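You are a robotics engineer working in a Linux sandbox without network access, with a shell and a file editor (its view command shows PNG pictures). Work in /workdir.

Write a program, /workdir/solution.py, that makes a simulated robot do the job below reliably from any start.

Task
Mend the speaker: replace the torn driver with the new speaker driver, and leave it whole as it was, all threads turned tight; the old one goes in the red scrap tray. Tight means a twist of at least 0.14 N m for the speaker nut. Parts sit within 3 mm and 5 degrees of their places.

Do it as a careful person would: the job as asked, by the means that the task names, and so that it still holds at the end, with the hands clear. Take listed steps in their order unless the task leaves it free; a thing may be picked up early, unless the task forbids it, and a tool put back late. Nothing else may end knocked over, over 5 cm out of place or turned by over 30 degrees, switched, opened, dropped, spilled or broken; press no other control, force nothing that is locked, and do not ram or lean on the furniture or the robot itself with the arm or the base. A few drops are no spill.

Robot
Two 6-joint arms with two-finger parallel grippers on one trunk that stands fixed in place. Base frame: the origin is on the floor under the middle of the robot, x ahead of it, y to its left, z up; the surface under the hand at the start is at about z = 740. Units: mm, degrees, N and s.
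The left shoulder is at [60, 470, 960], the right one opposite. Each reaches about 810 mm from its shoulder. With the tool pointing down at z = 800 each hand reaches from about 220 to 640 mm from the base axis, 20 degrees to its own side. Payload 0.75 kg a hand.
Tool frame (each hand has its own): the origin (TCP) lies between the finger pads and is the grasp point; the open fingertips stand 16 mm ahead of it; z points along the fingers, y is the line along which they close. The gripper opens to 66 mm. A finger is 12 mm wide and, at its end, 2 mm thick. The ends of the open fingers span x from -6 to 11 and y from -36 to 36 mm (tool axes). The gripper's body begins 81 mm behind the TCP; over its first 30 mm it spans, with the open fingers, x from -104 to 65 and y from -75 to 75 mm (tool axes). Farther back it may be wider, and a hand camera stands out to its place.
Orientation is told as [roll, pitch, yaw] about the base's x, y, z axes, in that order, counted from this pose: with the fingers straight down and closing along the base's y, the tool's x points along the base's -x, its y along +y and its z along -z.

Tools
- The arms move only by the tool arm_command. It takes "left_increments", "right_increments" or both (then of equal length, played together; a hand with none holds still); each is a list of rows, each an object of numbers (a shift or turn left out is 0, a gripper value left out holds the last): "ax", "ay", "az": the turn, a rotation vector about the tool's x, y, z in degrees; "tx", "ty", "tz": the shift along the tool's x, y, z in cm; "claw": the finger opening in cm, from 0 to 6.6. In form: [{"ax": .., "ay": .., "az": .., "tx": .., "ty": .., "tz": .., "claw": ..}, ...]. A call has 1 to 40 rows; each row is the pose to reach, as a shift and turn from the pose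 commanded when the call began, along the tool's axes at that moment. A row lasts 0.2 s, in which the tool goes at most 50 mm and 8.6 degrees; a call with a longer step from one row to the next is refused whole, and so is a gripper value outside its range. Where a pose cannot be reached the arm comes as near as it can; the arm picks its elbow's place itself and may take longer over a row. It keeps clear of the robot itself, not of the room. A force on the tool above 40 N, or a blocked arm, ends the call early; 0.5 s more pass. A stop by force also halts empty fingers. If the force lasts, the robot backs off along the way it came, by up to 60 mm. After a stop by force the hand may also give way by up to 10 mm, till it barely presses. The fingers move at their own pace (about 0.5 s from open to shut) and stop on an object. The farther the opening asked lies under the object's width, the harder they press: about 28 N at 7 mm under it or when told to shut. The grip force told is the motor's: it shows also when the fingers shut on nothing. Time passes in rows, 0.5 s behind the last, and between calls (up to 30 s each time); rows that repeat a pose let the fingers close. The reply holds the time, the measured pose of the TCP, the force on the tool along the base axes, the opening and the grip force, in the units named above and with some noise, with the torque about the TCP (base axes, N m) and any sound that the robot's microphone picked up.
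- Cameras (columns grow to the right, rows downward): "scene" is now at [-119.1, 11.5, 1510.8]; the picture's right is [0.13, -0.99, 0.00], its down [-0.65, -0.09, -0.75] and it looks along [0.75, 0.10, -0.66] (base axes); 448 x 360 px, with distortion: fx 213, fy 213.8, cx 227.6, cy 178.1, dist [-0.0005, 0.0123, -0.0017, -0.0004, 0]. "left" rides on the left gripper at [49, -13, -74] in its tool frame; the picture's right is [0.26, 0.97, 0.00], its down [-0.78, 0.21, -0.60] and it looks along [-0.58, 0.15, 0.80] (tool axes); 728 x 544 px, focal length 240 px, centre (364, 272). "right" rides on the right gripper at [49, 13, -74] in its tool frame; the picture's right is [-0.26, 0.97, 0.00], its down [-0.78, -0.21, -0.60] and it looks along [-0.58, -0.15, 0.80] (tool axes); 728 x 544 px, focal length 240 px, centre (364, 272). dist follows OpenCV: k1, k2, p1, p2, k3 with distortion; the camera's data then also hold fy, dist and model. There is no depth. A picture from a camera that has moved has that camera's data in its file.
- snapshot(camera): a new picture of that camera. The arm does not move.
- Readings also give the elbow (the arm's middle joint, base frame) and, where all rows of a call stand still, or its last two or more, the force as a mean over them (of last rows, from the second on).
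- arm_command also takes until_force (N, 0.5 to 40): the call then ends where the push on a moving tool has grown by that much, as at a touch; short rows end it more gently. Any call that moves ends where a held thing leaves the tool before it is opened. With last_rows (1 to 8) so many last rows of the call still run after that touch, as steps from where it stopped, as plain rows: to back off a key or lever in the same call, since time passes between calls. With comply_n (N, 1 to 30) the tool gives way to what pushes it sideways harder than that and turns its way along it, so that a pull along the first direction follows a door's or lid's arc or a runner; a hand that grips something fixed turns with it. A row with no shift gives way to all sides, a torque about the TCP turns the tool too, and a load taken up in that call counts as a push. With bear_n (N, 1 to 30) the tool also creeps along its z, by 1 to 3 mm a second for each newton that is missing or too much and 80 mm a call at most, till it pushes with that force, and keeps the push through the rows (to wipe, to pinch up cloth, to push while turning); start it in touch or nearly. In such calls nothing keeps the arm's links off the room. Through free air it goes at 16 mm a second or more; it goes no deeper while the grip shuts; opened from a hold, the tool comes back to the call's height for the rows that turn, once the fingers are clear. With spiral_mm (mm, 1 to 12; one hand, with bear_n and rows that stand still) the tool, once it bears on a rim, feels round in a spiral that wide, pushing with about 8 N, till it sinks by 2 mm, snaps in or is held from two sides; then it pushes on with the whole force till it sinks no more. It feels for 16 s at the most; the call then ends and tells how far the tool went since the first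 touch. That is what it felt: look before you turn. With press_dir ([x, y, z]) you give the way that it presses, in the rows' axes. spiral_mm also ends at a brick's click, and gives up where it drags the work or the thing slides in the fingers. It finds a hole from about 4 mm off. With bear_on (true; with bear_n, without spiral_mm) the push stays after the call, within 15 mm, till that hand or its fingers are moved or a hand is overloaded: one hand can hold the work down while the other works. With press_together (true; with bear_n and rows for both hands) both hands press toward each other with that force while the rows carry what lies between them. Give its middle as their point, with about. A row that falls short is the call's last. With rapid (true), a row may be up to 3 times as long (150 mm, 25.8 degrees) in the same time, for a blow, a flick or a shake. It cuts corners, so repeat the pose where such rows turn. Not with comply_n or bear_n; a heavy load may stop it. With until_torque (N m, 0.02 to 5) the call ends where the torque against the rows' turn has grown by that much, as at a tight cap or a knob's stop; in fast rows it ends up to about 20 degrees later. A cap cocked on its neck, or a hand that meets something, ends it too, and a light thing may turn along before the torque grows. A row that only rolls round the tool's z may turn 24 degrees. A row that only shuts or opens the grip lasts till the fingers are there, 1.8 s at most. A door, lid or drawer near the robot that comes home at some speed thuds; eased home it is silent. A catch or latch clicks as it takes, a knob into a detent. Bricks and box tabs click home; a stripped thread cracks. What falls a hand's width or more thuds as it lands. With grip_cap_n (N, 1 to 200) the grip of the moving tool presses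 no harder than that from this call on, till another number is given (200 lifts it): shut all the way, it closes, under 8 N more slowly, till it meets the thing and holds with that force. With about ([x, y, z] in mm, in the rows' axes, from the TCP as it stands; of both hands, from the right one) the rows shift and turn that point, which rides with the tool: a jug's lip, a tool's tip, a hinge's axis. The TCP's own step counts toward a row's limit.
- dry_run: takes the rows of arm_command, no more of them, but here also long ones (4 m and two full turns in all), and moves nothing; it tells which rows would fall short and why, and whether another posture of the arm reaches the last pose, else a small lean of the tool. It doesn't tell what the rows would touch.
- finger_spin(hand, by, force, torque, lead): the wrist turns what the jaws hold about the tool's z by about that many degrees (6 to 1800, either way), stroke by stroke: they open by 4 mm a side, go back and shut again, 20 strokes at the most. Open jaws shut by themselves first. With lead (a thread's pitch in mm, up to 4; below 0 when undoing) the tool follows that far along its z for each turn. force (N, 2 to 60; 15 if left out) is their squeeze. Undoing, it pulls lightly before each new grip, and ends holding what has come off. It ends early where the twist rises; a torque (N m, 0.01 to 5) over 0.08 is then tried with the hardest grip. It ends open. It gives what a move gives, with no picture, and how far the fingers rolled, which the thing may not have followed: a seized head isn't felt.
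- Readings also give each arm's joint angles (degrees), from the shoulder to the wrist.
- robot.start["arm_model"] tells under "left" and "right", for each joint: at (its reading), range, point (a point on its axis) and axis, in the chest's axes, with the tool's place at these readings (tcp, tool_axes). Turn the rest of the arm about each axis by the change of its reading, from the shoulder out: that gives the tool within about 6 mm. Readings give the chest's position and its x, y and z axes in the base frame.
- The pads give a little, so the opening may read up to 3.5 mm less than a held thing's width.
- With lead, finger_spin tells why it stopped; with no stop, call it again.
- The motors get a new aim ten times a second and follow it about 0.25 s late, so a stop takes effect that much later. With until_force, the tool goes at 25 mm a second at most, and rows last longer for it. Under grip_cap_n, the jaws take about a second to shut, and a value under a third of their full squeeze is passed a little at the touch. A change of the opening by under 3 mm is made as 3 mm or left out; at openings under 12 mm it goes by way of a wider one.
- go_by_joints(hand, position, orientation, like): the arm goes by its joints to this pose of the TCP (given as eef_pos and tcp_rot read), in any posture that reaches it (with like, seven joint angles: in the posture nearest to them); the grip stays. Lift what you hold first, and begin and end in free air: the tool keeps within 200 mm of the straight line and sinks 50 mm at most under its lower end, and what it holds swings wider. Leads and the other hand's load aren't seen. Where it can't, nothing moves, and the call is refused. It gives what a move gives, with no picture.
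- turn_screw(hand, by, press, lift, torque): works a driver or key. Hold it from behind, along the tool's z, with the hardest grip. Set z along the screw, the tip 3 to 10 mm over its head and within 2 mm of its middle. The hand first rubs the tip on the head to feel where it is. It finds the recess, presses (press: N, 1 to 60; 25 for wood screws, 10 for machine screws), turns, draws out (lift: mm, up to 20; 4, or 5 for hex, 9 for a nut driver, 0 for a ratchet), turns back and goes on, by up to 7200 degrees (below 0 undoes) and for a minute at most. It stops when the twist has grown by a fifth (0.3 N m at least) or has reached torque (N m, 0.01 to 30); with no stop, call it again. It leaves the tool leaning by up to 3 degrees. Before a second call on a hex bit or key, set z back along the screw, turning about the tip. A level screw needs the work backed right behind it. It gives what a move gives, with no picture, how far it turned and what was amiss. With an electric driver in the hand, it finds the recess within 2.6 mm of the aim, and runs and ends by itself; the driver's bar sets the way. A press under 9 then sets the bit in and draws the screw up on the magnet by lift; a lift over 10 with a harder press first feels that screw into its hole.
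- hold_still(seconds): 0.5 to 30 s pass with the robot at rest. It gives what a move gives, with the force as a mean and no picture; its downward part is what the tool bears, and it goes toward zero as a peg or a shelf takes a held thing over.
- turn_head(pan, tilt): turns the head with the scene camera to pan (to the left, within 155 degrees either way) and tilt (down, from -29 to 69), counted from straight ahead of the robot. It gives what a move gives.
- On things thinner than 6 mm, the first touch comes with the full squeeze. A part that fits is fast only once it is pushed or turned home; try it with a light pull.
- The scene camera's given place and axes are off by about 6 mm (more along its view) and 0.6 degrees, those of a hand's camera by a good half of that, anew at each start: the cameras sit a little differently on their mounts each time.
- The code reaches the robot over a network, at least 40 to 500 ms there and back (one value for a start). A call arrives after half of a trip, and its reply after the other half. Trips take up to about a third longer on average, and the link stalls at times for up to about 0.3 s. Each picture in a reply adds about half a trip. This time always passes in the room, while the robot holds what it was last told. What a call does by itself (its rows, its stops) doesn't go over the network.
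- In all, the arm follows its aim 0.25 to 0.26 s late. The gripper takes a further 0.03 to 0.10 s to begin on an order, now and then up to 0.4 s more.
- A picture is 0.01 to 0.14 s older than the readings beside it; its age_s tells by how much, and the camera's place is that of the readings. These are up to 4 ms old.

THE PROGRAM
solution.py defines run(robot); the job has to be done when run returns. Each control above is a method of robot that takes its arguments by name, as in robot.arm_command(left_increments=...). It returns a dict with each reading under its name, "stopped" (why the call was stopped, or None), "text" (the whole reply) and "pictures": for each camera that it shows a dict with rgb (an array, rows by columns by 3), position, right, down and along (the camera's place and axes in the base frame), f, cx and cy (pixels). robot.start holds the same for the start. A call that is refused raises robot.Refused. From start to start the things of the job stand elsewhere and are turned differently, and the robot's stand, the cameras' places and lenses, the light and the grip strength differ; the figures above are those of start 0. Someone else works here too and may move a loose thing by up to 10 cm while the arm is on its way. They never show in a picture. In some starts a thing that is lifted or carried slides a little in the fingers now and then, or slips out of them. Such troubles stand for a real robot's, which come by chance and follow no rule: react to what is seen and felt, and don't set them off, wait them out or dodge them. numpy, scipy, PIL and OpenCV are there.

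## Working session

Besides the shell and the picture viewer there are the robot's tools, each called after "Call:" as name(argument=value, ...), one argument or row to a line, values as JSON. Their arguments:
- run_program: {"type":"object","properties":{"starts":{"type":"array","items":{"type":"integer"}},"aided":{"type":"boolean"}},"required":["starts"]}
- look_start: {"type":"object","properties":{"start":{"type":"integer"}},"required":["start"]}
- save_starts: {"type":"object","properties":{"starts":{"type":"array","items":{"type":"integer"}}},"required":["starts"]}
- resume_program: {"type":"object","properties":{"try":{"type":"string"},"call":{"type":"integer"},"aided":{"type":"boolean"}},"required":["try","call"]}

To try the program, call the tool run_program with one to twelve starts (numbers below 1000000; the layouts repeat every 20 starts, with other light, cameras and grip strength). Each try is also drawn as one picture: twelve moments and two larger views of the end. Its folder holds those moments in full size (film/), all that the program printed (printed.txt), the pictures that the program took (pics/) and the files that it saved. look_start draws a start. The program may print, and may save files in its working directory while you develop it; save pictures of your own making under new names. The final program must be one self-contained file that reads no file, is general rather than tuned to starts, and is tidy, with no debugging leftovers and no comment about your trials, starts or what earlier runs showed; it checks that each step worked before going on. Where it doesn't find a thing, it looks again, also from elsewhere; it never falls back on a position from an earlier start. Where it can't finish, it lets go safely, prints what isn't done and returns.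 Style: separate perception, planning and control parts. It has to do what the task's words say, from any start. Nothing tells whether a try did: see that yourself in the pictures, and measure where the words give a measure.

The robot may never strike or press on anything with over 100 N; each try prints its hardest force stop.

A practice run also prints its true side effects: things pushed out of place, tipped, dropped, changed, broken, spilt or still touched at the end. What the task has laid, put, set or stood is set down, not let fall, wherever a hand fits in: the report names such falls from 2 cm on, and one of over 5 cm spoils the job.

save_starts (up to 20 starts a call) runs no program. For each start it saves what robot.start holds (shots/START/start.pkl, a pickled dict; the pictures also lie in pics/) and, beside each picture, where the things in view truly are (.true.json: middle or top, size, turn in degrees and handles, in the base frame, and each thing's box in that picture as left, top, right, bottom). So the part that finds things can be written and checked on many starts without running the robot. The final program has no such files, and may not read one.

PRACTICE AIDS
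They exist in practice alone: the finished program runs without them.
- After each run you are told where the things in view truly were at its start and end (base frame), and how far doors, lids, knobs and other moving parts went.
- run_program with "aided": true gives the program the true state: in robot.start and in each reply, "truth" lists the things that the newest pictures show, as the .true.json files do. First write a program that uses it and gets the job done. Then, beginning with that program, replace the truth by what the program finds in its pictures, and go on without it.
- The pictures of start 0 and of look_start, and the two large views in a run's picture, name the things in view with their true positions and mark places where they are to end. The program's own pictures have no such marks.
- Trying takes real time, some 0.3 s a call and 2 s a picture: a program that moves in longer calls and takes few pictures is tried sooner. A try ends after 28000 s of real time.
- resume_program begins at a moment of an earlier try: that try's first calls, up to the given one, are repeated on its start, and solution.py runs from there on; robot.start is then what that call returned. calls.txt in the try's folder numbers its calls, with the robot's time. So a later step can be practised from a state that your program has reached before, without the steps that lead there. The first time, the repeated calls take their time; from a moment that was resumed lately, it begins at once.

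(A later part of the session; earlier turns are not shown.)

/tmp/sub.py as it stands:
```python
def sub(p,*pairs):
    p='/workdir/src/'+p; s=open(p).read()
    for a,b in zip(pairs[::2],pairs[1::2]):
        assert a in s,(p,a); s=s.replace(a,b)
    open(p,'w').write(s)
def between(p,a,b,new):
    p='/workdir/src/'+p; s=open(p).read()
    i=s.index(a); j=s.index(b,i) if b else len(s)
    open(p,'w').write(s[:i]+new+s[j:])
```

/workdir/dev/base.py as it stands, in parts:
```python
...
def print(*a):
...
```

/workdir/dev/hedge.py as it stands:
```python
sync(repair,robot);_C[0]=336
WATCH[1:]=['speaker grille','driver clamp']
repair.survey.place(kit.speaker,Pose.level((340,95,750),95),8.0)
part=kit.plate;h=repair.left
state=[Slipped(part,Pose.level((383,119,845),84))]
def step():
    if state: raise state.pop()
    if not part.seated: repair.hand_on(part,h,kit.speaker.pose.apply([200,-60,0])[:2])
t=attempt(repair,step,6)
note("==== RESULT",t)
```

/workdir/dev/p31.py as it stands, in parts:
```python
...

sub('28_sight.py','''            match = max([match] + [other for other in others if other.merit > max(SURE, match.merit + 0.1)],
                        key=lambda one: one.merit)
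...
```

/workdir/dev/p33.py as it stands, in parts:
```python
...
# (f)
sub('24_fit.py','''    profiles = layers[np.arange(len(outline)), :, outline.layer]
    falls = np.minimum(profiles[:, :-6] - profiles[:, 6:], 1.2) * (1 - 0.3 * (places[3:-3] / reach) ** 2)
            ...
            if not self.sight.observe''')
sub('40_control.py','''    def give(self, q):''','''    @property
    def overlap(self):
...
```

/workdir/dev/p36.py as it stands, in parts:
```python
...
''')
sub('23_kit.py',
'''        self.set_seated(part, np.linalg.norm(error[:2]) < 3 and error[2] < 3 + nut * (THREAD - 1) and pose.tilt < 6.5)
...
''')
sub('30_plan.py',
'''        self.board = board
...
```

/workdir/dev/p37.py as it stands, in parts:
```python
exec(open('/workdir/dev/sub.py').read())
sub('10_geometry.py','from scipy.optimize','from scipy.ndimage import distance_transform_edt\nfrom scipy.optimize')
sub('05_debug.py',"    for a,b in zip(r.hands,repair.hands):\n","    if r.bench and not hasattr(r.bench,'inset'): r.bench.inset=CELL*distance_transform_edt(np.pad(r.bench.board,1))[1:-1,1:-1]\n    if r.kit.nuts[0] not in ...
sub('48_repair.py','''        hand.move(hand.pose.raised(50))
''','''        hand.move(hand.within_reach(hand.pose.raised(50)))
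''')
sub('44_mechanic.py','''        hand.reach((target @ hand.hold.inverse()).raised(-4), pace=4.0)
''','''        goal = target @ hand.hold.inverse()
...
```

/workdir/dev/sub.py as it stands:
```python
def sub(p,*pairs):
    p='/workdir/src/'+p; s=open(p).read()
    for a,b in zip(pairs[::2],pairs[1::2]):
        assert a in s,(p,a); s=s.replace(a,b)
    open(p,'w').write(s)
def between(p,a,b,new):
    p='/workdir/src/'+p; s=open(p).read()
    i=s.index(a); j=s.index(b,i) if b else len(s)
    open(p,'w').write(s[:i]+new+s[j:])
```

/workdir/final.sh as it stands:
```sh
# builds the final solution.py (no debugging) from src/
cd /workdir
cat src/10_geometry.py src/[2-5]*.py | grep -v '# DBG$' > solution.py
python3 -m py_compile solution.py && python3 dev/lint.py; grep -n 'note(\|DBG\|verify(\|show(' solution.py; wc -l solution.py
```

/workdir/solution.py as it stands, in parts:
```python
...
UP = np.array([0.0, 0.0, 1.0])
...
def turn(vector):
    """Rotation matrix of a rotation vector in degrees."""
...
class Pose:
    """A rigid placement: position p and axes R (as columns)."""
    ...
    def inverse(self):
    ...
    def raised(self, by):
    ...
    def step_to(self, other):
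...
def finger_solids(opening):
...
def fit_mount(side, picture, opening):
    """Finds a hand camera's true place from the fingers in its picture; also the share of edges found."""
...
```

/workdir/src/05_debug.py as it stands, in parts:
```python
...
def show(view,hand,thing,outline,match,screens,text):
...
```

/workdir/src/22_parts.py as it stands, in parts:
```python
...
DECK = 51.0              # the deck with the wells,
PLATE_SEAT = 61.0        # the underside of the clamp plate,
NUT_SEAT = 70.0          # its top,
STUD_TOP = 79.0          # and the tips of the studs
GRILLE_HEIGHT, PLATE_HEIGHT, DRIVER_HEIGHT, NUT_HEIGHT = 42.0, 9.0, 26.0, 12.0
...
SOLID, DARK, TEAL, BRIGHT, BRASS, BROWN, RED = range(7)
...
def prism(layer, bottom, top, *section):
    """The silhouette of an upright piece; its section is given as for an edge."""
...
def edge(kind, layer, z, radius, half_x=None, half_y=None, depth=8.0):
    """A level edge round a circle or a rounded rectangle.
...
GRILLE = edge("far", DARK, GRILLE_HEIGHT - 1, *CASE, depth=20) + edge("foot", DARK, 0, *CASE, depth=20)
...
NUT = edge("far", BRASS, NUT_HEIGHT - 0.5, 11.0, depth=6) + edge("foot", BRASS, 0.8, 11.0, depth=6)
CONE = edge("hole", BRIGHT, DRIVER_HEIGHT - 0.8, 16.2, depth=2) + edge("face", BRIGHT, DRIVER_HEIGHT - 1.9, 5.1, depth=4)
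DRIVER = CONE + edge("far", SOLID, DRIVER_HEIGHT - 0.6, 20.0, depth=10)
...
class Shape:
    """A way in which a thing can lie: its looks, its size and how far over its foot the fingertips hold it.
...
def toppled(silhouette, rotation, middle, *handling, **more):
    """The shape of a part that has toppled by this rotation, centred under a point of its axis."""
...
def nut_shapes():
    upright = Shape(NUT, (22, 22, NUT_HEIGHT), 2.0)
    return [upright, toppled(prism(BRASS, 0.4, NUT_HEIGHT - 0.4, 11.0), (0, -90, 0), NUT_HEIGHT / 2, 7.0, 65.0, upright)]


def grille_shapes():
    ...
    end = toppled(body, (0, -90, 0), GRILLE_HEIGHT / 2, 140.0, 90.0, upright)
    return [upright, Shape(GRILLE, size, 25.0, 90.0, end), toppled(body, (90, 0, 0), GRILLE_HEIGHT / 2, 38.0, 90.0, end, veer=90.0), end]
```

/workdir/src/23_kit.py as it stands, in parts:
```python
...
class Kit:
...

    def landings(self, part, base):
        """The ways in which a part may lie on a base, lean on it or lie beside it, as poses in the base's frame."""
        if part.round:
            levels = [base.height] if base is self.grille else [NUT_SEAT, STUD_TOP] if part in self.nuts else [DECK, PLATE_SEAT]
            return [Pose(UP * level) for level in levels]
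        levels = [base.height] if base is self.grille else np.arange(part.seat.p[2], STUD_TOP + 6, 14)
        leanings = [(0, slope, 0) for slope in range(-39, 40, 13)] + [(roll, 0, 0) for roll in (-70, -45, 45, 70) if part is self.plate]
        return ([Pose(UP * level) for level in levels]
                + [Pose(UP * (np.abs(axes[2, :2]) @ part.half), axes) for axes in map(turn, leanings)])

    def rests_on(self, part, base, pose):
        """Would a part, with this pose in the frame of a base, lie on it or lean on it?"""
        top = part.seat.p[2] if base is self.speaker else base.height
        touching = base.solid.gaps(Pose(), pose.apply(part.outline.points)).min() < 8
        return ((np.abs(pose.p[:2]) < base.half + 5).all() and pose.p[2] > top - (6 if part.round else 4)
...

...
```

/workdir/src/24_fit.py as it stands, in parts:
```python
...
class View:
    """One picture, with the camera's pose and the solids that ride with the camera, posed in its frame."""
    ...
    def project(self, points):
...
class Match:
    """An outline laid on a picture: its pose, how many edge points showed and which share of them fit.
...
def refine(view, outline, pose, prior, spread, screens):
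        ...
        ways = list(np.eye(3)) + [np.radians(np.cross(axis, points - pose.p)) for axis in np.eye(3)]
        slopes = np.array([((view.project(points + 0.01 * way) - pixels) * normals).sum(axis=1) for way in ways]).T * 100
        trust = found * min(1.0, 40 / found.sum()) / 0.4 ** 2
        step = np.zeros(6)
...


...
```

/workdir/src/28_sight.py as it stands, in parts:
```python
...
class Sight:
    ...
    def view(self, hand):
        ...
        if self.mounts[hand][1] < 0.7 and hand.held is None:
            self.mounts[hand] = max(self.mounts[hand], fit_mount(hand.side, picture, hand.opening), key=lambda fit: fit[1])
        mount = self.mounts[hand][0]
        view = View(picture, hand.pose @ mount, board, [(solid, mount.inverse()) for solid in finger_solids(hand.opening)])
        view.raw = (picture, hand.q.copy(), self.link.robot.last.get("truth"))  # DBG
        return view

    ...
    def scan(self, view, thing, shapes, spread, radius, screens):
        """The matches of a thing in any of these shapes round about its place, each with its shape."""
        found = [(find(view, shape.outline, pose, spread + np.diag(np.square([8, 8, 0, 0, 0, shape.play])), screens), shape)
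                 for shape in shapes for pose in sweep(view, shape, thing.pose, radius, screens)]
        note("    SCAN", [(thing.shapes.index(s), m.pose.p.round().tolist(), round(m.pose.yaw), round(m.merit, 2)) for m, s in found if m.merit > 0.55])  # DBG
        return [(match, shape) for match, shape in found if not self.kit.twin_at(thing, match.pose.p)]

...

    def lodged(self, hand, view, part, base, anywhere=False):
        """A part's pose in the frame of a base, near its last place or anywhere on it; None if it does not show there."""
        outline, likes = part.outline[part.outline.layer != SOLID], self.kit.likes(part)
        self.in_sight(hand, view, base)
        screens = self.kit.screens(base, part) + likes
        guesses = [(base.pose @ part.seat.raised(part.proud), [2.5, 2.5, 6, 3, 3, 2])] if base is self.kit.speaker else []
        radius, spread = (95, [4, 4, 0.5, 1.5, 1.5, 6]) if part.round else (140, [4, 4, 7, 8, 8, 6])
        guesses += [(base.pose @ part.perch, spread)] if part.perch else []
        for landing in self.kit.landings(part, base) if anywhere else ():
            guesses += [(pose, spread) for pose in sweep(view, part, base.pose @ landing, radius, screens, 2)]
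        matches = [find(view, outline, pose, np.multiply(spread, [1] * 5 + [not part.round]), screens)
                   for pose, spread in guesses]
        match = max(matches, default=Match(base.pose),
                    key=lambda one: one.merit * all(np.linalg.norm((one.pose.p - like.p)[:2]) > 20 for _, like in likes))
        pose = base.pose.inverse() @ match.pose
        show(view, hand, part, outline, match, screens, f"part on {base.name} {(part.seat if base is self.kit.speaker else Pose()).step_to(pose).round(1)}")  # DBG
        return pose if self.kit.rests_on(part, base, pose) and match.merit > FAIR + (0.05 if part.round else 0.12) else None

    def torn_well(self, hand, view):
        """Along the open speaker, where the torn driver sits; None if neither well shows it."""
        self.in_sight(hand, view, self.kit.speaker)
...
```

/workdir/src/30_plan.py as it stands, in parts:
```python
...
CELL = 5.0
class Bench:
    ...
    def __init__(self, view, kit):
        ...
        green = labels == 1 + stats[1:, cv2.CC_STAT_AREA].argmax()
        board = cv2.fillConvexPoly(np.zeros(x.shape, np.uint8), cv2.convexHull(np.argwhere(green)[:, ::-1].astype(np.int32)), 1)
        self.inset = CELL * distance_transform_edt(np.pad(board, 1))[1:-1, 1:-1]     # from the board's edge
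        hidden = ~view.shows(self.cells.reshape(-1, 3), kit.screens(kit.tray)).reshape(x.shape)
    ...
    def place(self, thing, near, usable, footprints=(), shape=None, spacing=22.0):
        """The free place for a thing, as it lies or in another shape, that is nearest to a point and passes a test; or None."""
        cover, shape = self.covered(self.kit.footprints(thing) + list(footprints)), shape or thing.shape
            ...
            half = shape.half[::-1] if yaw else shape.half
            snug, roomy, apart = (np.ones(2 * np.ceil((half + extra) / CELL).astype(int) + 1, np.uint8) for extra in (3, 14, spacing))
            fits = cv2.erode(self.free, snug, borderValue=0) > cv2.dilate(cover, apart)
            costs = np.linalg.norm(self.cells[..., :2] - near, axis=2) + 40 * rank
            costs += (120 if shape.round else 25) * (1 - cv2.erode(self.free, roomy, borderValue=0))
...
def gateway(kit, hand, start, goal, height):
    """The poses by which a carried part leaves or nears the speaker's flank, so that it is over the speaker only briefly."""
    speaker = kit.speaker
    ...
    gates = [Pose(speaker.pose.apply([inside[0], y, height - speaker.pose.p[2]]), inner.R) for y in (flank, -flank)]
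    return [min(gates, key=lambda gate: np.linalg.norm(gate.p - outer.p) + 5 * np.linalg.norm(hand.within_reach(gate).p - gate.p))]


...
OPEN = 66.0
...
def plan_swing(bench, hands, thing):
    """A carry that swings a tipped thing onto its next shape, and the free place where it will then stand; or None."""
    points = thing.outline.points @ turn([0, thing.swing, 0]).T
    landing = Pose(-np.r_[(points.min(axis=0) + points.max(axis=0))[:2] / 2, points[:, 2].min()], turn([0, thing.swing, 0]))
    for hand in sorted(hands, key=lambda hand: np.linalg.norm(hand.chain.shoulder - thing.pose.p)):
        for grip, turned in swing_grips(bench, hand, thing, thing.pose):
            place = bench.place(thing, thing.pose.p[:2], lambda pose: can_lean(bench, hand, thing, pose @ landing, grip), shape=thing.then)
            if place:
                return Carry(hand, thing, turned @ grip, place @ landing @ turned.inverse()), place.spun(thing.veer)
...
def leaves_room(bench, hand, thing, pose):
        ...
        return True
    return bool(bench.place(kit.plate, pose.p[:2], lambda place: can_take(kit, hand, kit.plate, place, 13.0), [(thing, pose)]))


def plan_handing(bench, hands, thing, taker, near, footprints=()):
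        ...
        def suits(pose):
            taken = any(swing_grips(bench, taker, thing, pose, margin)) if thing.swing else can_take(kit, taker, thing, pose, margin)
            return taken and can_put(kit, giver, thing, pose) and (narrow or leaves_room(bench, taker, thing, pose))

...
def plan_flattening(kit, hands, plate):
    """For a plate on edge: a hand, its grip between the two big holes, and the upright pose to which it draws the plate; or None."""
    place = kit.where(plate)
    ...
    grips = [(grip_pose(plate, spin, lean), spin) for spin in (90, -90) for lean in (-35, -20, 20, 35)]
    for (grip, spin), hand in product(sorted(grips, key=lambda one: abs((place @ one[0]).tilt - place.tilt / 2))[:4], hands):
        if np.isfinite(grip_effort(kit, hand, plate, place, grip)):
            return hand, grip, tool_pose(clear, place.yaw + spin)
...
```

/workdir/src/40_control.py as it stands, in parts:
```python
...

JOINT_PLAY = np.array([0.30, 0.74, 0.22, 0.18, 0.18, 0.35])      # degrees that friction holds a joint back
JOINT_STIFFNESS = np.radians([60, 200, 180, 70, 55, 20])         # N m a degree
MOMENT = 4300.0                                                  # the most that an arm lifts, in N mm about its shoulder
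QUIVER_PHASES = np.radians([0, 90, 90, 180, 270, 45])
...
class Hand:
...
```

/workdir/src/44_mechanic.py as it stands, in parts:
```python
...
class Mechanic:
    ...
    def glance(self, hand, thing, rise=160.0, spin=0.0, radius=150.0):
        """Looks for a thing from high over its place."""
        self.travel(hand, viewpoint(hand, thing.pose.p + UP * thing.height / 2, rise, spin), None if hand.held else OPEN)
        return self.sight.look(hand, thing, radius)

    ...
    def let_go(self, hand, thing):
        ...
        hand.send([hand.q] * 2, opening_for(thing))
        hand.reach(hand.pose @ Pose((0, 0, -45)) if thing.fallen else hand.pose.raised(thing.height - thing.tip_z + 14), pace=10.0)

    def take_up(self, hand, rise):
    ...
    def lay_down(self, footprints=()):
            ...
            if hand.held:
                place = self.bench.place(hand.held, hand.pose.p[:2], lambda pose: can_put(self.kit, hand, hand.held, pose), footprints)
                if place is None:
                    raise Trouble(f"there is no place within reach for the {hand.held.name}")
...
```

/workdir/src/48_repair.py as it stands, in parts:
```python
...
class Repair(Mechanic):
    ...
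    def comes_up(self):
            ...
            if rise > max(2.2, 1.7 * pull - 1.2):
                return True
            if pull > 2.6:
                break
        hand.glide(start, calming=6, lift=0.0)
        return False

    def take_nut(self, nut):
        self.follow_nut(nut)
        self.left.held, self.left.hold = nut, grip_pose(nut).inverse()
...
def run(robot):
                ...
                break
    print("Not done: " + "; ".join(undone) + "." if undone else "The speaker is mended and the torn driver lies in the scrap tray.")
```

```bash
cd /workdir; python3 - <<'E'
exec(open('/workdir/dev/sub.py').read())
sub('22_parts.py',
'''CONE = edge("hole", BRIGHT, DRIVER_HEIGHT - 0.8, 16.2, depth=2) + edge("face", BRIGHT, DRIVER_HEIGHT - 1.9, 5.1, depth=4)''',
'''CONE = (edge("hole", BRIGHT, DRIVER_HEIGHT - 0.8, 16.2, depth=2)
        + edge("face", BRIGHT, DRIVER_HEIGHT - 1.9, 5.1, depth=4))''',
'''    upright = Shape(NUT, (22, 22, NUT_HEIGHT), 2.0)
    return [upright, toppled(prism(BRASS, 0.4, NUT_HEIGHT - 0.4, 11.0), (0, -90, 0), NUT_HEIGHT / 2, 7.0, 65.0, upright)]''',
'''    upright, body = Shape(NUT, (22, 22, NUT_HEIGHT), 2.0), prism(BRASS, 0.4, NUT_HEIGHT - 0.4, 11.0)
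    return [upright, toppled(body, (0, -90, 0), NUT_HEIGHT / 2, 7.0, 65.0, upright)]''',
'''    return [upright, Shape(GRILLE, size, 25.0, 90.0, end), toppled(body, (90, 0, 0), GRILLE_HEIGHT / 2, 38.0, 90.0, end, veer=90.0), end]''',
'''    side = toppled(body, (90, 0, 0), GRILLE_HEIGHT / 2, 38.0, 90.0, end, veer=90.0)
    return [upright, Shape(GRILLE, size, 25.0, 90.0, end), side, end]''')
between('23_kit.py','    def landings(self','    def rests_on','''    def landings(self, part, base):
        """The ways in which a part may lie on a base, lean on it or lie beside it, as poses in the base's frame."""
        if base is self.grille:
            levels = [base.height]
        elif part.round:
            levels = [NUT_SEAT, STUD_TOP] if part in self.nuts else [DECK, PLATE_SEAT]
        else:
            levels = np.arange(part.seat.p[2], STUD_TOP + 6, 14)
        slopes = [turn((0, slope, 0)) for slope in range(-39, 40, 13) if not part.round]
        rolls = [turn((roll, 0, 0)) for roll in (-70, -45, 45, 70) if part is self.plate]
        return ([Pose(UP * level) for level in levels]
                + [Pose(UP * (np.abs(axes[2, :2]) @ part.half), axes) for axes in slopes + rolls])

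''')
sub('24_fit.py','''        slopes = np.array([((view.project(points + 0.01 * way) - pixels) * normals).sum(axis=1) for way in ways]).T * 100
''','''        slopes = np.array([((view.project(points + way / 100) - pixels) * normals).sum(axis=1) for way in ways]).T * 100
''')
sub('28_sight.py',
'''            self.mounts[hand] = max(self.mounts[hand], fit_mount(hand.side, picture, hand.opening), key=lambda fit: fit[1])
''','''            fresh = fit_mount(hand.side, picture, hand.opening)
            self.mounts[hand] = max(self.mounts[hand], fresh, key=lambda fit: fit[1])
''',
'''        view = View(picture, hand.pose @ mount, board, [(solid, mount.inverse()) for solid in finger_solids(hand.opening)])
''','''        fingers = [(solid, mount.inverse()) for solid in finger_solids(hand.opening)]
        view = View(picture, hand.pose @ mount, board, fingers)
''',
'''        found = [(find(view, shape.outline, pose, spread + np.diag(np.square([8, 8, 0, 0, 0, shape.play])), screens), shape)
                 for shape in shapes for pose in sweep(view, shape, thing.pose, radius, screens)]
''','''        found = []
        for shape in shapes:
            wider = spread + np.diag(np.square([8, 8, 0, 0, 0, shape.play]))
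            found += [(find(view, shape.outline, pose, wider, screens), shape)
                      for pose in sweep(view, shape, thing.pose, radius, screens)]
''')
between('28_sight.py','    def lodged(self','    def torn_well','''    def lodged(self, hand, view, part, base, anywhere=False):
        """A part's pose in the frame of a base, near its last place or anywhere on it; None if it does not show."""
        outline, likes = part.outline[part.outline.layer != SOLID], self.kit.likes(part)
        self.in_sight(hand, view, base)
        screens = self.kit.screens(base, part) + likes
        radius, spread = (95, [4, 4, 0.5, 1.5, 1.5, 0]) if part.round else (140, [4, 4, 7, 8, 8, 6])
        guesses = [(base.pose @ part.perch, spread)] if part.perch else []
        if base is self.kit.speaker:
            guesses.append((base.pose @ part.seat.raised(part.proud), [2.5, 2.5, 6, 3, 3, 0 if part.round else 2]))
        for landing in self.kit.landings(part, base) if anywhere else ():
            guesses += [(pose, spread) for pose in sweep(view, part, base.pose @ landing, radius, screens, 2)]
        matches = [match for match in (find(view, outline, *guess, screens) for guess in guesses)
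                   if all(np.linalg.norm((match.pose.p - like.p)[:2]) > 20 for _, like in likes)]
        match = max(matches, key=lambda one: one.merit, default=Match(base.pose))
        pose = base.pose.inverse() @ match.pose
        show(view, hand, part, outline, match, screens, f"part on {base.name} {(part.seat if base is self.kit.speaker else Pose()).step_to(pose).round(1)}")  # DBG
        shows = match.merit > FAIR + (0.05 if part.round else 0.12)
        return pose if shows and self.kit.rests_on(part, base, pose) else None

''')
sub('30_plan.py',
'''        board = cv2.fillConvexPoly(np.zeros(x.shape, np.uint8), cv2.convexHull(np.argwhere(green)[:, ::-1].astype(np.int32)), 1)
''','''        hull = cv2.convexHull(np.argwhere(green)[:, ::-1].astype(np.int32))
        board = cv2.fillConvexPoly(np.zeros(x.shape, np.uint8), hull, 1)
''',
'''"""The free place for a thing, as it lies or in another shape, that is nearest to a point and passes a test; or None."""''',
'''"""The nearest free place for a thing, as it lies or in another shape, that passes a test; or None."""''',
'''            snug, roomy, apart = (np.ones(2 * np.ceil((half + extra) / CELL).astype(int) + 1, np.uint8) for extra in (3, 14, spacing))
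''','''            snug, roomy, apart = (np.ones(2 * np.ceil((half + extra) / CELL).astype(int) + 1, np.uint8)
                                  for extra in (3, 14, spacing))
''',
'''"""The poses by which a carried part leaves or nears the speaker's flank, so that it is over the speaker only briefly."""''',
'''"""The poses by which a carried part leaves or nears the speaker's flank, so as to be over it only briefly."""''',
'''    return [min(gates, key=lambda gate: np.linalg.norm(gate.p - outer.p) + 5 * np.linalg.norm(hand.within_reach(gate).p - gate.p))]
''','''    costs = [np.linalg.norm(gate.p - outer.p) + 5 * np.linalg.norm(hand.within_reach(gate).p - gate.p)
             for gate in gates]
    return [gates[np.argmin(costs)]]
''',
'''    points = thing.outline.points @ turn([0, thing.swing, 0]).T
    landing = Pose(-np.r_[(points.min(axis=0) + points.max(axis=0))[:2] / 2, points[:, 2].min()], turn([0, thing.swing, 0]))
''','''    axes = turn([0, thing.swing, 0])
    points = thing.outline.points @ axes.T
    landing = Pose(-np.r_[(points.min(axis=0) + points.max(axis=0))[:2] / 2, points[:, 2].min()], axes)
''',
'''            place = bench.place(thing, thing.pose.p[:2], lambda pose: can_lean(bench, hand, thing, pose @ landing, grip), shape=thing.then)
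''','''            place = bench.place(thing, thing.pose.p[:2], shape=thing.then,
                                usable=lambda pose: can_lean(bench, hand, thing, pose @ landing, grip))
''',
'''    return bool(bench.place(kit.plate, pose.p[:2], lambda place: can_take(kit, hand, kit.plate, place, 13.0), [(thing, pose)]))
''','''    return bool(bench.place(kit.plate, pose.p[:2], footprints=[(thing, pose)],
                            usable=lambda place: can_take(kit, hand, kit.plate, place, 13.0)))
''',
'''            taken = any(swing_grips(bench, taker, thing, pose, margin)) if thing.swing else can_take(kit, taker, thing, pose, margin)
''','''            taken = (any(swing_grips(bench, taker, thing, pose, margin)) if thing.swing
                     else can_take(kit, taker, thing, pose, margin))
''',
'''"""For a plate on edge: a hand, its grip between the two big holes, and the upright pose to which it draws the plate; or None."""''',
'''"""For a plate on edge: a hand, its grip between the big holes and the upright pose that it draws to; or None."""''',
'''    for (grip, spin), hand in product(sorted(grips, key=lambda one: abs((place @ one[0]).tilt - place.tilt / 2))[:4], hands):
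''','''    grips.sort(key=lambda one: abs((place @ one[0]).tilt - place.tilt / 2))
    for (grip, spin), hand in product(grips[:4], hands):
''')
sub('40_control.py','''JOINT_PLAY = np.array([0.30, 0.74, 0.22, 0.18, 0.18, 0.35])      # degrees that friction holds a joint back
JOINT_STIFFNESS = np.radians([60, 200, 180, 70, 55, 20])         # N m a degree
MOMENT = 4300.0                                                  # the most that an arm lifts, in N mm about its shoulder''',
'''JOINT_PLAY = np.array([0.30, 0.74, 0.22, 0.18, 0.18, 0.35])    # degrees that friction holds a joint back
JOINT_STIFFNESS = np.radians([60, 200, 180, 70, 55, 20])       # N m a degree
MOMENT = 4300.0                                                # the most that an arm lifts, in N mm about its shoulder''')
sub('44_mechanic.py','''        self.travel(hand, viewpoint(hand, thing.pose.p + UP * thing.height / 2, rise, spin), None if hand.held else OPEN)
''','''        middle = thing.pose.p + UP * thing.height / 2
        self.travel(hand, viewpoint(hand, middle, rise, spin), None if hand.held else OPEN)
''',
'''        hand.reach(hand.pose @ Pose((0, 0, -45)) if thing.fallen else hand.pose.raised(thing.height - thing.tip_z + 14), pace=10.0)
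''','''        clear = hand.pose @ Pose((0, 0, -45)) if thing.fallen else hand.pose.raised(thing.height - thing.tip_z + 14)
        hand.reach(clear, pace=10.0)
''',
'''                place = self.bench.place(hand.held, hand.pose.p[:2], lambda pose: can_put(self.kit, hand, hand.held, pose), footprints)
''','''                place = self.bench.place(hand.held, hand.pose.p[:2], footprints=footprints,
                                         usable=lambda pose: can_put(self.kit, hand, hand.held, pose))
''')
sub('48_repair.py','''    print("Not done: " + "; ".join(undone) + "." if undone else "The speaker is mended and the torn driver lies in the scrap tray.")''',
'''    if undone:
        print(f"Not done: {'; '.join(undone)}.")
    else:
        print("The speaker is mended and the torn driver lies in the scrap tray.")''')
E
sh final.sh; awk 'length>120 {print FNR": "$0}' solution.py; cp -r src src_bak12; cp solution.py dev/final_a.py; sed -n '/^def attempt/,$p' solution.py
```

```text
2644 solution.py
def attempt(repair, step, tries=12):
    """Does a step, again after each trouble; returns the last trouble if it never worked."""
    trouble = None
    for _ in range(tries):
        try:
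            if trouble:
                repair.recover(trouble)
            repair.keep_speaker()
            step()
            return None
        except Exception as caught:     # whatever went wrong, the hands must still let go safely
            trouble = caught
    return trouble


def run(robot):
    repair = Repair(robot)
    todo, undone = steps(repair), []
    for index, (name, step) in enumerate(todo):
        trouble = attempt(repair, step)
        if trouble:
            repair.give_up()
            print(f"Gave up {name}, as {trouble}.")
            undone.append(name)
            if step != repair.scrap_torn or repair.kit.torn.seated:     # the rest needs only the empty well
                undone += [later for later, _ in todo[index + 1:]]
                break
    if undone:
        print(f"Not done: {'; '.join(undone)}.")
    else:
        print("The speaker is mended and the torn driver lies in the scrap tray.")
```

```bash
cd /workdir; python3 - <<'E'
exec(open('/workdir/dev/sub.py').read())
sub('48_repair.py','def attempt(repair, step, tries=12):','def attempt(repair, name, step, tries=12):',
'''            trouble = caught
''','''            trouble = caught
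            print(f"While {name}, {trouble}.")
''','trouble = attempt(repair, step)','trouble = attempt(repair, name, step)',
'''    """Does a step, again after each trouble; returns the last trouble if it never worked."""
    trouble = None''','''    """Does a step, again after each trouble; tells whether it worked."""
    trouble = None''','''            step()
            return None''','''            step()
            return True''','''    return trouble


def run''','''    return False


def run''','''        trouble = attempt(repair, name, step)
        if trouble:
            repair.give_up()
            print(f"Gave up {name}, as {trouble}.")
''','''        if not attempt(repair, name, step):
            repair.give_up()
''')
E
sed -i 's/t=attempt(repair,\(.*\))$/t=not attempt(repair,"hook",\1)/' dev/hdrop.py dev/hedge.py; grep -n attempt dev/hdrop.py dev/hedge.py; sh final.sh; cp solution.py dev/final_a.py; sed -n '/^def attempt/,$p' solution.py
```

```text
dev/hdrop.py:8:    t=not attempt(repair,"hook",lambda: repair.fetch(h,part,kit.speaker.pose@part.seat,True),6)
dev/hdrop.py:19:    t=not attempt(repair,"hook",step,8)
dev/hedge.py:9:t=not attempt(repair,"hook",step,6)
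2643 solution.py
def attempt(repair, name, step, tries=12):
    """Does a step, again after each trouble; tells whether it worked."""
    trouble = None
    for _ in range(tries):
        try:
            if trouble:
                repair.recover(trouble)
            repair.keep_speaker()
            step()
            return True
        except Exception as caught:     # whatever went wrong, the hands must still let go safely
            trouble = caught
            print(f"While {name}, {trouble}.")
    return False


def run(robot):
    repair = Repair(robot)
    todo, undone = steps(repair), []
    for index, (name, step) in enumerate(todo):
        if not attempt(repair, name, step):
            repair.give_up()
            undone.append(name)
            if step != repair.scrap_torn or repair.kit.torn.seated:     # the rest needs only the empty well
                undone += [later for later, _ in todo[index + 1:]]
                break
    if undone:
        print(f"Not done: {'; '.join(undone)}.")
    else:
        print("The speaker is mended and the torn driver lies in the scrap tray.")
```

Call:
run_program(
  starts=[200,201,202,203,204,205,206,207,208,209,210,211],
)

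```text
start 200: the program ran to its end; ended at 1476 s after 465 calls; force stops 2, the hardest at 51 N; side effects: none; picture: runs/045_start200/film.png
truly, at the start (base frame, mm): speaker body middle [518.0, 199.0, 789.0], turned -121.0 degrees; speaker driver middle [446.0, -21.0, 763.0], turned 27.0 degrees; speaker grille middle [518.0, 199.0, 817.0], turned -121.0 degrees; red scrap tray top [558.0, -215.0, 744.0], turned -94.0 degrees; work board middle [541.0, 184.0, 745.0], turned -94.0 degrees; scrap tray middle [558.0, -215.0, 750.0], turned -94.0 degrees; speaker leaflet middle [714.0, 173.0, 883.0], turned -94.0 degrees
truly, at the end (base frame, mm): speaker body middle [338.0, 88.0, 789.0], turned -95.0 degrees; speaker driver middle [339.0, 115.0, 798.0], turned -91.0 degrees; speaker driver middle [335.0, 61.0, 798.0], turned -80.0 degrees; driver clamp middle [314.0, 86.0, 815.0], turned -75.0 degrees; speaker nut middle [302.0, 250.0, 756.0], turned -106.0 degrees; speaker nut middle [332.0, 18.0, 826.0], turned 108.0 degrees; speaker grille middle [479.0, 189.0, 771.0], turned -90.0 degrees; torn driver middle [562.0, -213.0, 757.0], turned -153.0 degrees; red scrap tray top [558.0, -215.0, 744.0], turned -94.0 degrees; scrap tray middle [558.0, -215.0, 750.0], turned -94.0 degrees; work board middle [542.0, 184.0, 745.0], turned -94.0 degrees
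While screwing the first nut on, the speaker was not where it had been.
While screwing the first nut on, the speaker was not where it had been.
While screwing the first nut on, the speaker was not where it had been.
While screwing the first nut on, the speaker was not where it had been.
While screwing the first nut on, the speaker was not where it had been.
While screwing the first nut on, the speaker was not where it had been.
While screwing the first nut on, a finger has come down on the speaker.
While screwing the first nut on, a finger has come down on the speaker.
While screwing the first nut on, a finger has come down on the speaker.
While screwing the first nut on, a finger has come down on the speaker.
While screwing the first nut on, the left hand was stopped.
While screwing the first nut on, the left hand was stopped.
Not done: screwing the first nut on; screwing the second nut on and tight; screwing the first nut tight; pressing the grille on; putting the speaker back; making sure that the grille is latched; drawing the hands back.

start 201: the program ran to its end; ended at 2745 s after 634 calls; force stops 0; side effects: none; picture: runs/045_start201/film.png
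truly, at the start (base frame, mm): speaker body middle [492.0, 384.0, 789.0], turned -72.0 degrees; speaker driver middle [509.0, 171.0, 763.0], turned 33.0 degrees; speaker grille middle [492.0, 384.0, 817.0], turned -72.0 degrees; red scrap tray top [565.0, -197.0, 744.0], turned -117.0 degrees; work board middle [542.0, 226.0, 745.0], turned -91.0 degrees; speaker leaflet middle [716.0, 224.0, 883.0], turned -91.0 degrees; scrap tray middle [565.0, -197.0, 750.0], turned -117.0 degrees
truly, at the end (base frame, mm): speaker body middle [347.0, 94.0, 789.0], turned -87.0 degrees; speaker driver middle [346.0, 121.0, 798.0], turned -87.0 degrees; speaker driver middle [394.0, 63.0, 767.0], turned -47.0 degrees; driver clamp middle [350.0, 373.0, 754.0], turned -89.0 degrees; speaker nut middle [301.0, 252.0, 756.0], turned -106.0 degrees; speaker nut middle [305.0, -47.0, 756.0], turned -104.0 degrees; speaker grille middle [429.0, 226.0, 771.0], turned -91.0 degrees; torn driver middle [569.0, -197.0, 757.0], turned -147.0 degrees; red scrap tray top [566.0, -196.0, 744.0], turned -117.0 degrees; work board middle [543.0, 227.0, 745.0], turned -91.0 degrees; scrap tray middle [566.0, -196.0, 750.0], turned -117.0 degrees
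While fitting the new driver, the new driver slipped out of the fingers.
While fitting the new driver, the new driver was not found.
While fitting the new driver, the new driver was not found.
While fitting the new driver, the new driver was not found.
While fitting the new driver, the new driver was not found.
While fitting the new driver, the new driver was not found.
While fitting the new driver, the new driver was not found.
While fitting the new driver, the new driver was not found.
While fitting the new driver, the new driver was not found.
While fitting the new driver, the new driver was not found.
While fitting the new driver, the new driver was not found.
While fitting the new driver, the new driver was not found.
Not done: fitting the new driver; fitting the clamp plate; screwing the first nut on; screwing the second nut on and tight; screwing the first nut tight; pressing the grille on; putting the speaker back; making sure that the grille is latched; drawing the hands back.

start 202: the program ran to its end; ended at 1921 s after 702 calls; force stops 0; side effects: none; picture: runs/045_start202/film.png
truly, at the start (base frame, mm): speaker body middle [437.0, 280.0, 789.0], turned -131.0 degrees; speaker driver middle [552.0, 124.0, 763.0], turned -155.0 degrees; speaker grille middle [437.0, 280.0, 817.0], turned -131.0 degrees; red scrap tray top [547.0, -194.0, 744.0], turned -71.0 degrees; scrap tray middle [547.0, -194.0, 750.0], turned -71.0 degrees; work board middle [551.0, 243.0, 745.0], turned -93.0 degrees
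truly, at the end (base frame, mm): speaker body middle [447.0, 288.0, 789.0], turned -127.0 degrees; speaker grille middle [447.0, 288.0, 817.0], turned -127.0 degrees; torn driver middle [549.0, -194.0, 757.0], turned -167.0 degrees; red scrap tray top [547.0, -194.0, 744.0], turned -71.0 degrees; work board middle [551.0, 243.0, 745.0], turned -93.0 degrees; scrap tray middle [547.0, -194.0, 750.0], turned -71.0 degrees
While fitting the new driver, the new driver slipped out of the fingers.
While screwing the first nut on, the nut slipped out of the fingers.
While screwing the second nut on and tight, the nut was not where it had been.
A nut is turned tight with 0.20 N m.
A nut is turned tight with 0.23 N m.
The speaker is mended and the torn driver lies in the scrap tray.

start 203: the program ran to its end; ended at 1372 s after 520 calls; force stops 0; side effects: none; picture: runs/045_start203/film.png
truly, at the start (base frame, mm): speaker body middle [476.0, 279.0, 789.0], turned -107.0 degrees; speaker driver middle [308.0, 161.0, 763.0], turned -125.0 degrees; speaker grille middle [476.0, 279.0, 817.0], turned -107.0 degrees; red scrap tray top [390.0, -284.0, 744.0], turned -111.0 degrees; work board middle [463.0, 148.0, 745.0], turned -92.0 degrees; speaker leaflet middle [637.0, 141.0, 883.0], turned -92.0 degrees; scrap tray middle [390.0, -284.0, 750.0], turned -111.0 degrees
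truly, at the end (base frame, mm): speaker body middle [361.0, 99.0, 789.0], turned -88.0 degrees; speaker driver middle [360.0, 126.0, 798.0], turned -88.0 degrees; speaker driver middle [362.0, 72.0, 798.0], turned 2.0 degrees; driver clamp middle [361.0, 99.0, 815.0], turned -88.0 degrees; speaker nut middle [263.0, 107.0, 756.0], turned -105.0 degrees; speaker nut middle [218.0, 102.0, 756.0], turned -82.0 degrees; speaker grille middle [469.0, 159.0, 771.0], turned -89.0 degrees; torn driver middle [390.0, -284.0, 757.0], turned -141.0 degrees; red scrap tray top [392.0, -283.0, 744.0], turned -111.0 degrees; scrap tray middle [392.0, -283.0, 750.0], turned -111.0 degrees; work board middle [464.0, 148.0, 745.0], turned -92.0 degrees
While screwing the first nut on, the nut was not where it had been.
While screwing the first nut on, the nut has been moved.
While screwing the first nut on, the nut is out of reach.
While screwing the first nut on, the nut is out of reach.
While screwing the first nut on, the nut is out of reach.
While screwing the first nut on, the nut is out of reach.
While screwing the first nut on, the nut is out of reach.
While screwing the first nut on, the nut is out of reach.
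While screwing the first nut on, the nut is out of reach.
While screwing the first nut on, the nut is out of reach.
While screwing the first nut on, the nut is out of reach.
While screwing the first nut on, the nut is out of reach.
Not done: screwing the first nut on; screwing the second nut on and tight; screwing the first nut tight; pressing the grille on; putting the speaker back; making sure that the grille is latched; drawing the hands back.

start 204: the program ran to its end; ended at 1575 s after 586 calls; force stops 0; side effects: none; picture: runs/045_start204/film.png
truly, at the start (base frame, mm): speaker body middle [422.0, 102.0, 789.0], turned -120.0 degrees; speaker driver middle [393.0, -66.0, 763.0], turned -46.0 degrees; speaker grille middle [422.0, 102.0, 817.0], turned -120.0 degrees; red scrap tray top [398.0, -292.0, 744.0], turned -86.0 degrees; work board middle [452.0, 130.0, 745.0], turned -91.0 degrees; scrap tray middle [398.0, -292.0, 750.0], turned -86.0 degrees; speaker leaflet middle [626.0, 128.0, 883.0], turned -91.0 degrees
truly, at the end (base frame, mm): speaker body middle [421.0, 99.0, 789.0], turned -120.0 degrees; speaker grille middle [421.0, 99.0, 817.0], turned -120.0 degrees; torn driver middle [404.0, -291.0, 757.0], turned -146.0 degrees; red scrap tray top [400.0, -291.0, 744.0], turned -86.0 degrees; scrap tray middle [400.0, -291.0, 750.0], turned -86.0 degrees; work board middle [452.0, 130.0, 745.0], turned -91.0 degrees
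A nut is turned tight with 0.21 N m.
A nut is turned tight with 0.28 N m.
The speaker is mended and the torn driver lies in the scrap tray.

start 205: the program ran to its end; ended at 1646 s after 569 calls; force stops 0; side effects: none; picture: runs/045_start205/film.png
truly, at the start (base frame, mm): speaker body middle [462.0, 209.0, 789.0], turned -113.0 degrees; speaker driver middle [336.0, 98.0, 763.0], turned 37.0 degrees; speaker grille middle [462.0, 209.0, 817.0], turned -113.0 degrees; red scrap tray top [452.0, -304.0, 744.0], turned -117.0 degrees; work board middle [479.0, 125.0, 745.0], turned -89.0 degrees; speaker leaflet middle [652.0, 128.0, 883.0], turned -89.0 degrees; scrap tray middle [452.0, -304.0, 750.0], turned -117.0 degrees
truly, at the end (base frame, mm): speaker body middle [462.0, 205.0, 789.0], turned -112.0 degrees; speaker grille middle [462.0, 205.0, 817.0], turned -112.0 degrees; torn driver middle [455.0, -306.0, 757.0], turned -146.0 degrees; red scrap tray top [454.0, -303.0, 744.0], turned -117.0 degrees; scrap tray middle [454.0, -303.0, 750.0], turned -117.0 degrees; work board middle [479.0, 125.0, 745.0], turned -89.0 degrees
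While taking the grille off, the speaker was not where it had been.
A nut is turned tight with 0.25 N m.
A nut is turned tight with 0.21 N m.
The speaker is mended and the torn driver lies in the scrap tray.

start 206: the program ran to its end; ended at 1561 s after 569 calls; force stops 0; side effects: none; picture: runs/045_start206/film.png
truly, at the start (base frame, mm): speaker body middle [428.0, 383.0, 789.0], turned -137.0 degrees; speaker driver middle [392.0, 137.0, 763.0], turned 125.0 degrees; speaker grille middle [428.0, 383.0, 817.0], turned -137.0 degrees; red scrap tray top [444.0, -163.0, 744.0], turned -95.0 degrees; scrap tray middle [444.0, -163.0, 750.0], turned -95.0 degrees; work board middle [448.0, 240.0, 745.0], turned -91.0 degrees; speaker leaflet middle [621.0, 236.0, 883.0], turned -91.0 degrees
truly, at the end (base frame, mm): speaker body middle [423.0, 389.0, 789.0], turned -134.0 degrees; speaker grille middle [423.0, 389.0, 817.0], turned -134.0 degrees; torn driver middle [447.0, -162.0, 757.0], turned -155.0 degrees; red scrap tray top [445.0, -162.0, 744.0], turned -95.0 degrees; work board middle [448.0, 240.0, 745.0], turned -91.0 degrees; speaker leaflet middle [622.0, 236.0, 883.0], turned -91.0 degrees; scrap tray middle [445.0, -162.0, 750.0], turned -95.0 degrees
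A nut is turned tight with 0.21 N m.
A nut is turned tight with 0.23 N m.
The speaker is mended and the torn driver lies in the scrap tray.

start 207: the program ran to its end; ended at 1693 s after 601 calls; force stops 0; side effects: none; picture: runs/045_start207/film.png
truly, at the start (base frame, mm): speaker body middle [521.0, -102.0, 789.0], turned -87.0 degrees; speaker driver middle [445.0, 188.0, 763.0], turned 90.0 degrees; speaker grille middle [521.0, -102.0, 817.0], turned -87.0 degrees; red scrap tray top [450.0, -361.0, 744.0], turned -98.0 degrees; scrap tray middle [450.0, -361.0, 750.0], turned -98.0 degrees; work board middle [527.0, 99.0, 745.0], turned -89.0 degrees; speaker leaflet middle [701.0, 103.0, 883.0], turned -89.0 degrees
truly, at the end (base frame, mm): speaker body middle [521.0, -98.0, 789.0], turned -87.0 degrees; speaker grille middle [521.0, -98.0, 817.0], turned -87.0 degrees; torn driver middle [451.0, -363.0, 757.0], turned -159.0 degrees; red scrap tray top [453.0, -360.0, 744.0], turned -98.0 degrees; scrap tray middle [453.0, -360.0, 750.0], turned -98.0 degrees
A nut is turned tight with 0.23 N m.
A nut is turned tight with 0.25 N m.
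The speaker is mended and the torn driver lies in the scrap tray.

start 208: the program ran to its end; ended at 3257 s after 897 calls; force stops 0; side effects: sk torn was dropped, not set down; picture: runs/045_start208/film.png
truly, at the start (base frame, mm): speaker body middle [456.0, 229.0, 789.0], turned -72.0 degrees; speaker driver middle [430.0, 22.0, 763.0], turned -41.0 degrees; speaker grille middle [456.0, 229.0, 817.0], turned -72.0 degrees; red scrap tray top [427.0, -215.0, 744.0], turned -76.0 degrees; work board middle [454.0, 206.0, 745.0], turned -88.0 degrees; speaker leaflet middle [627.0, 211.0, 883.0], turned -88.0 degrees; scrap tray middle [427.0, -215.0, 750.0], turned -76.0 degrees
truly, at the end (base frame, mm): speaker body middle [461.0, 233.0, 789.0], turned -72.0 degrees; speaker grille middle [461.0, 233.0, 817.0], turned -72.0 degrees; torn driver middle [218.0, 67.0, 763.0], turned -104.0 degrees; red scrap tray top [427.0, -215.0, 744.0], turned -76.0 degrees; scrap tray middle [427.0, -215.0, 750.0], turned -76.0 degrees; work board middle [454.0, 206.0, 745.0], turned -88.0 degrees; speaker leaflet middle [627.0, 211.0, 883.0], turned -88.0 degrees
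While putting the torn driver in the scrap tray, the torn driver slipped out of the fingers.
While putting the torn driver in the scrap tray, the torn driver was not found.
While putting the torn driver in the scrap tray, the torn driver was not found.
While putting the torn driver in the scrap tray, the torn driver was not found.
While putting the torn driver in the scrap tray, the torn driver was not found.
While putting the torn driver in the scrap tray, the torn driver was not found.
While putting the torn driver in the scrap tray, the torn driver was not found.
While putting the torn driver in the scrap tray, the torn driver was not where it had been.
While putting the torn driver in the scrap tray, the torn driver was not where it had been.
While putting the torn driver in the scrap tray, the torn driver was not where it had been.
While putting the torn driver in the scrap tray, the torn driver was not where it had been.
While putting the torn driver in the scrap tray, the torn driver was not where it had been.
A nut is turned tight with 0.20 N m.
A nut is turned tight with 0.20 N m.
Not done: putting the torn driver in the scrap tray.

start 209: the program ran to its end; ended at 2572 s after 866 calls; force stops 0; side effects: none; picture: runs/045_start209/film.png
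truly, at the start (base frame, mm): speaker body middle [308.0, -23.0, 789.0], turned -100.0 degrees; speaker driver middle [451.0, 195.0, 763.0], turned 68.0 degrees; speaker grille middle [308.0, -23.0, 817.0], turned -100.0 degrees; red scrap tray top [404.0, -289.0, 744.0], turned -74.0 degrees; scrap tray middle [404.0, -289.0, 750.0], turned -74.0 degrees; work board middle [468.0, 144.0, 745.0], turned -90.0 degrees; speaker leaflet middle [641.0, 144.0, 883.0], turned -90.0 degrees
truly, at the end (base frame, mm): speaker body middle [261.0, 270.0, 789.0], turned -107.0 degrees; speaker driver middle [270.0, 297.0, 798.0], turned -103.0 degrees; speaker driver middle [253.0, 245.0, 798.0], turned -162.0 degrees; driver clamp middle [333.0, 125.0, 754.0], turned -90.0 degrees; speaker nut middle [259.0, 157.0, 756.0], turned -105.0 degrees; speaker nut middle [269.0, 11.0, 756.0], turned -105.0 degrees; speaker grille middle [419.0, 265.0, 771.0], turned -179.0 degrees; torn driver middle [407.0, -288.0, 757.0], turned -163.0 degrees; red scrap tray top [406.0, -288.0, 744.0], turned -73.0 degrees; scrap tray middle [406.0, -288.0, 750.0], turned -73.0 degrees; work board middle [468.0, 144.0, 745.0], turned -90.0 degrees
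While taking the clamp plate off, the clamp plate slipped out of the fingers.
While fitting the clamp plate, the clamp plate is out of reach.
While fitting the clamp plate, the clamp plate did not go onto its seat.
While fitting the clamp plate, the clamp plate did not go onto its seat.
While fitting the clamp plate, the clamp plate did not go onto its seat.
While fitting the clamp plate, the clamp plate did not go onto its seat.
While fitting the clamp plate, the clamp plate did not go onto its seat.
While fitting the clamp plate, the clamp plate did not go onto its seat.
While fitting the clamp plate, the clamp plate did not go onto its seat.
While fitting the clamp plate, the clamp plate did not go onto its seat.
While fitting the clamp plate, the clamp plate has slid to the fingertips.
While fitting the clamp plate, the clamp plate did not go onto its seat.
While fitting the clamp plate, the clamp plate slipped out of the fingers.
Not done: fitting the clamp plate; screwing the first nut on; screwing the second nut on and tight; screwing the first nut tight; pressing the grille on; putting the speaker back; making sure that the grille is latched; drawing the hands back.

start 210: the program ran to its end; ended at 1748 s after 629 calls; force stops 1, the hardest at 43 N; side effects: none; picture: runs/045_start210/film.png
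truly, at the start (base frame, mm): speaker body middle [410.0, 86.0, 789.0], turned -110.0 degrees; speaker driver middle [394.0, -73.0, 763.0], turned 132.0 degrees; speaker grille middle [410.0, 86.0, 817.0], turned -110.0 degrees; red scrap tray top [475.0, -382.0, 744.0], turned -80.0 degrees; work board middle [447.0, 18.0, 745.0], turned -90.0 degrees; speaker leaflet middle [621.0, 19.0, 883.0], turned -90.0 degrees; scrap tray middle [475.0, -382.0, 750.0], turned -80.0 degrees
truly, at the end (base frame, mm): speaker body middle [400.0, 84.0, 789.0], turned -114.0 degrees; speaker grille middle [400.0, 84.0, 817.0], turned -114.0 degrees; torn driver middle [475.0, -383.0, 757.0], turned -133.0 degrees; red scrap tray top [481.0, -381.0, 744.0], turned -80.0 degrees; scrap tray middle [481.0, -381.0, 750.0], turned -80.0 degrees
While fitting the clamp plate, the clamp plate has slid to the fingertips.
A nut is turned tight with 0.24 N m.
A nut is turned tight with 0.22 N m.
While putting the speaker back, the left hand was stopped.
The speaker is mended and the torn driver lies in the scrap tray.

start 211: the program ran to its end; ended at 1727 s after 632 calls; force stops 0; side effects: none; picture: runs/045_start211/film.png
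truly, at the start (base frame, mm): speaker body middle [429.0, 184.0, 789.0], turned -58.0 degrees; speaker driver middle [598.0, 269.0, 763.0], turned 142.0 degrees; speaker grille middle [429.0, 184.0, 817.0], turned -58.0 degrees; red scrap tray top [544.0, -235.0, 744.0], turned -60.0 degrees; work board middle [585.0, 189.0, 745.0], turned -94.0 degrees; scrap tray middle [544.0, -235.0, 750.0], turned -60.0 degrees
truly, at the end (base frame, mm): speaker body middle [435.0, 180.0, 789.0], turned -58.0 degrees; speaker grille middle [435.0, 180.0, 817.0], turned -58.0 degrees; torn driver middle [546.0, -236.0, 757.0], turned -150.0 degrees; red scrap tray top [544.0, -235.0, 744.0], turned -60.0 degrees; scrap tray middle [544.0, -235.0, 750.0], turned -60.0 degrees
A nut is turned tight with 0.23 N m.
A nut is turned tight with 0.23 N m.
The speaker is mended and the torn driver lies in the scrap tray.
```

```bash
cd /workdir; ls runs/045_start200 runs/045_start200/pics | head -30; ls runs/045_start200/pics | wc -l; tail -3 runs/045_start200/calls.txt
```

```text
runs/045_start200:
calls.txt
film
film.png
pics
printed.txt
solution.py

runs/045_start200/pics:
000_left.json
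000_left.png
000_right.json
000_right.png
000_scene.json
000_scene.png
004_scene.json
004_scene.png
007_left.json
007_left.png
011_right.json
011_right.png
013_right.json
013_right.png
016_right.json
016_right.png
023_right.json
023_right.png
027_right.json
027_right.png
037_left.json
184
463 1469.5 s arm_command
464 1471.0 s arm_command
465 1475.9 s arm_command
```

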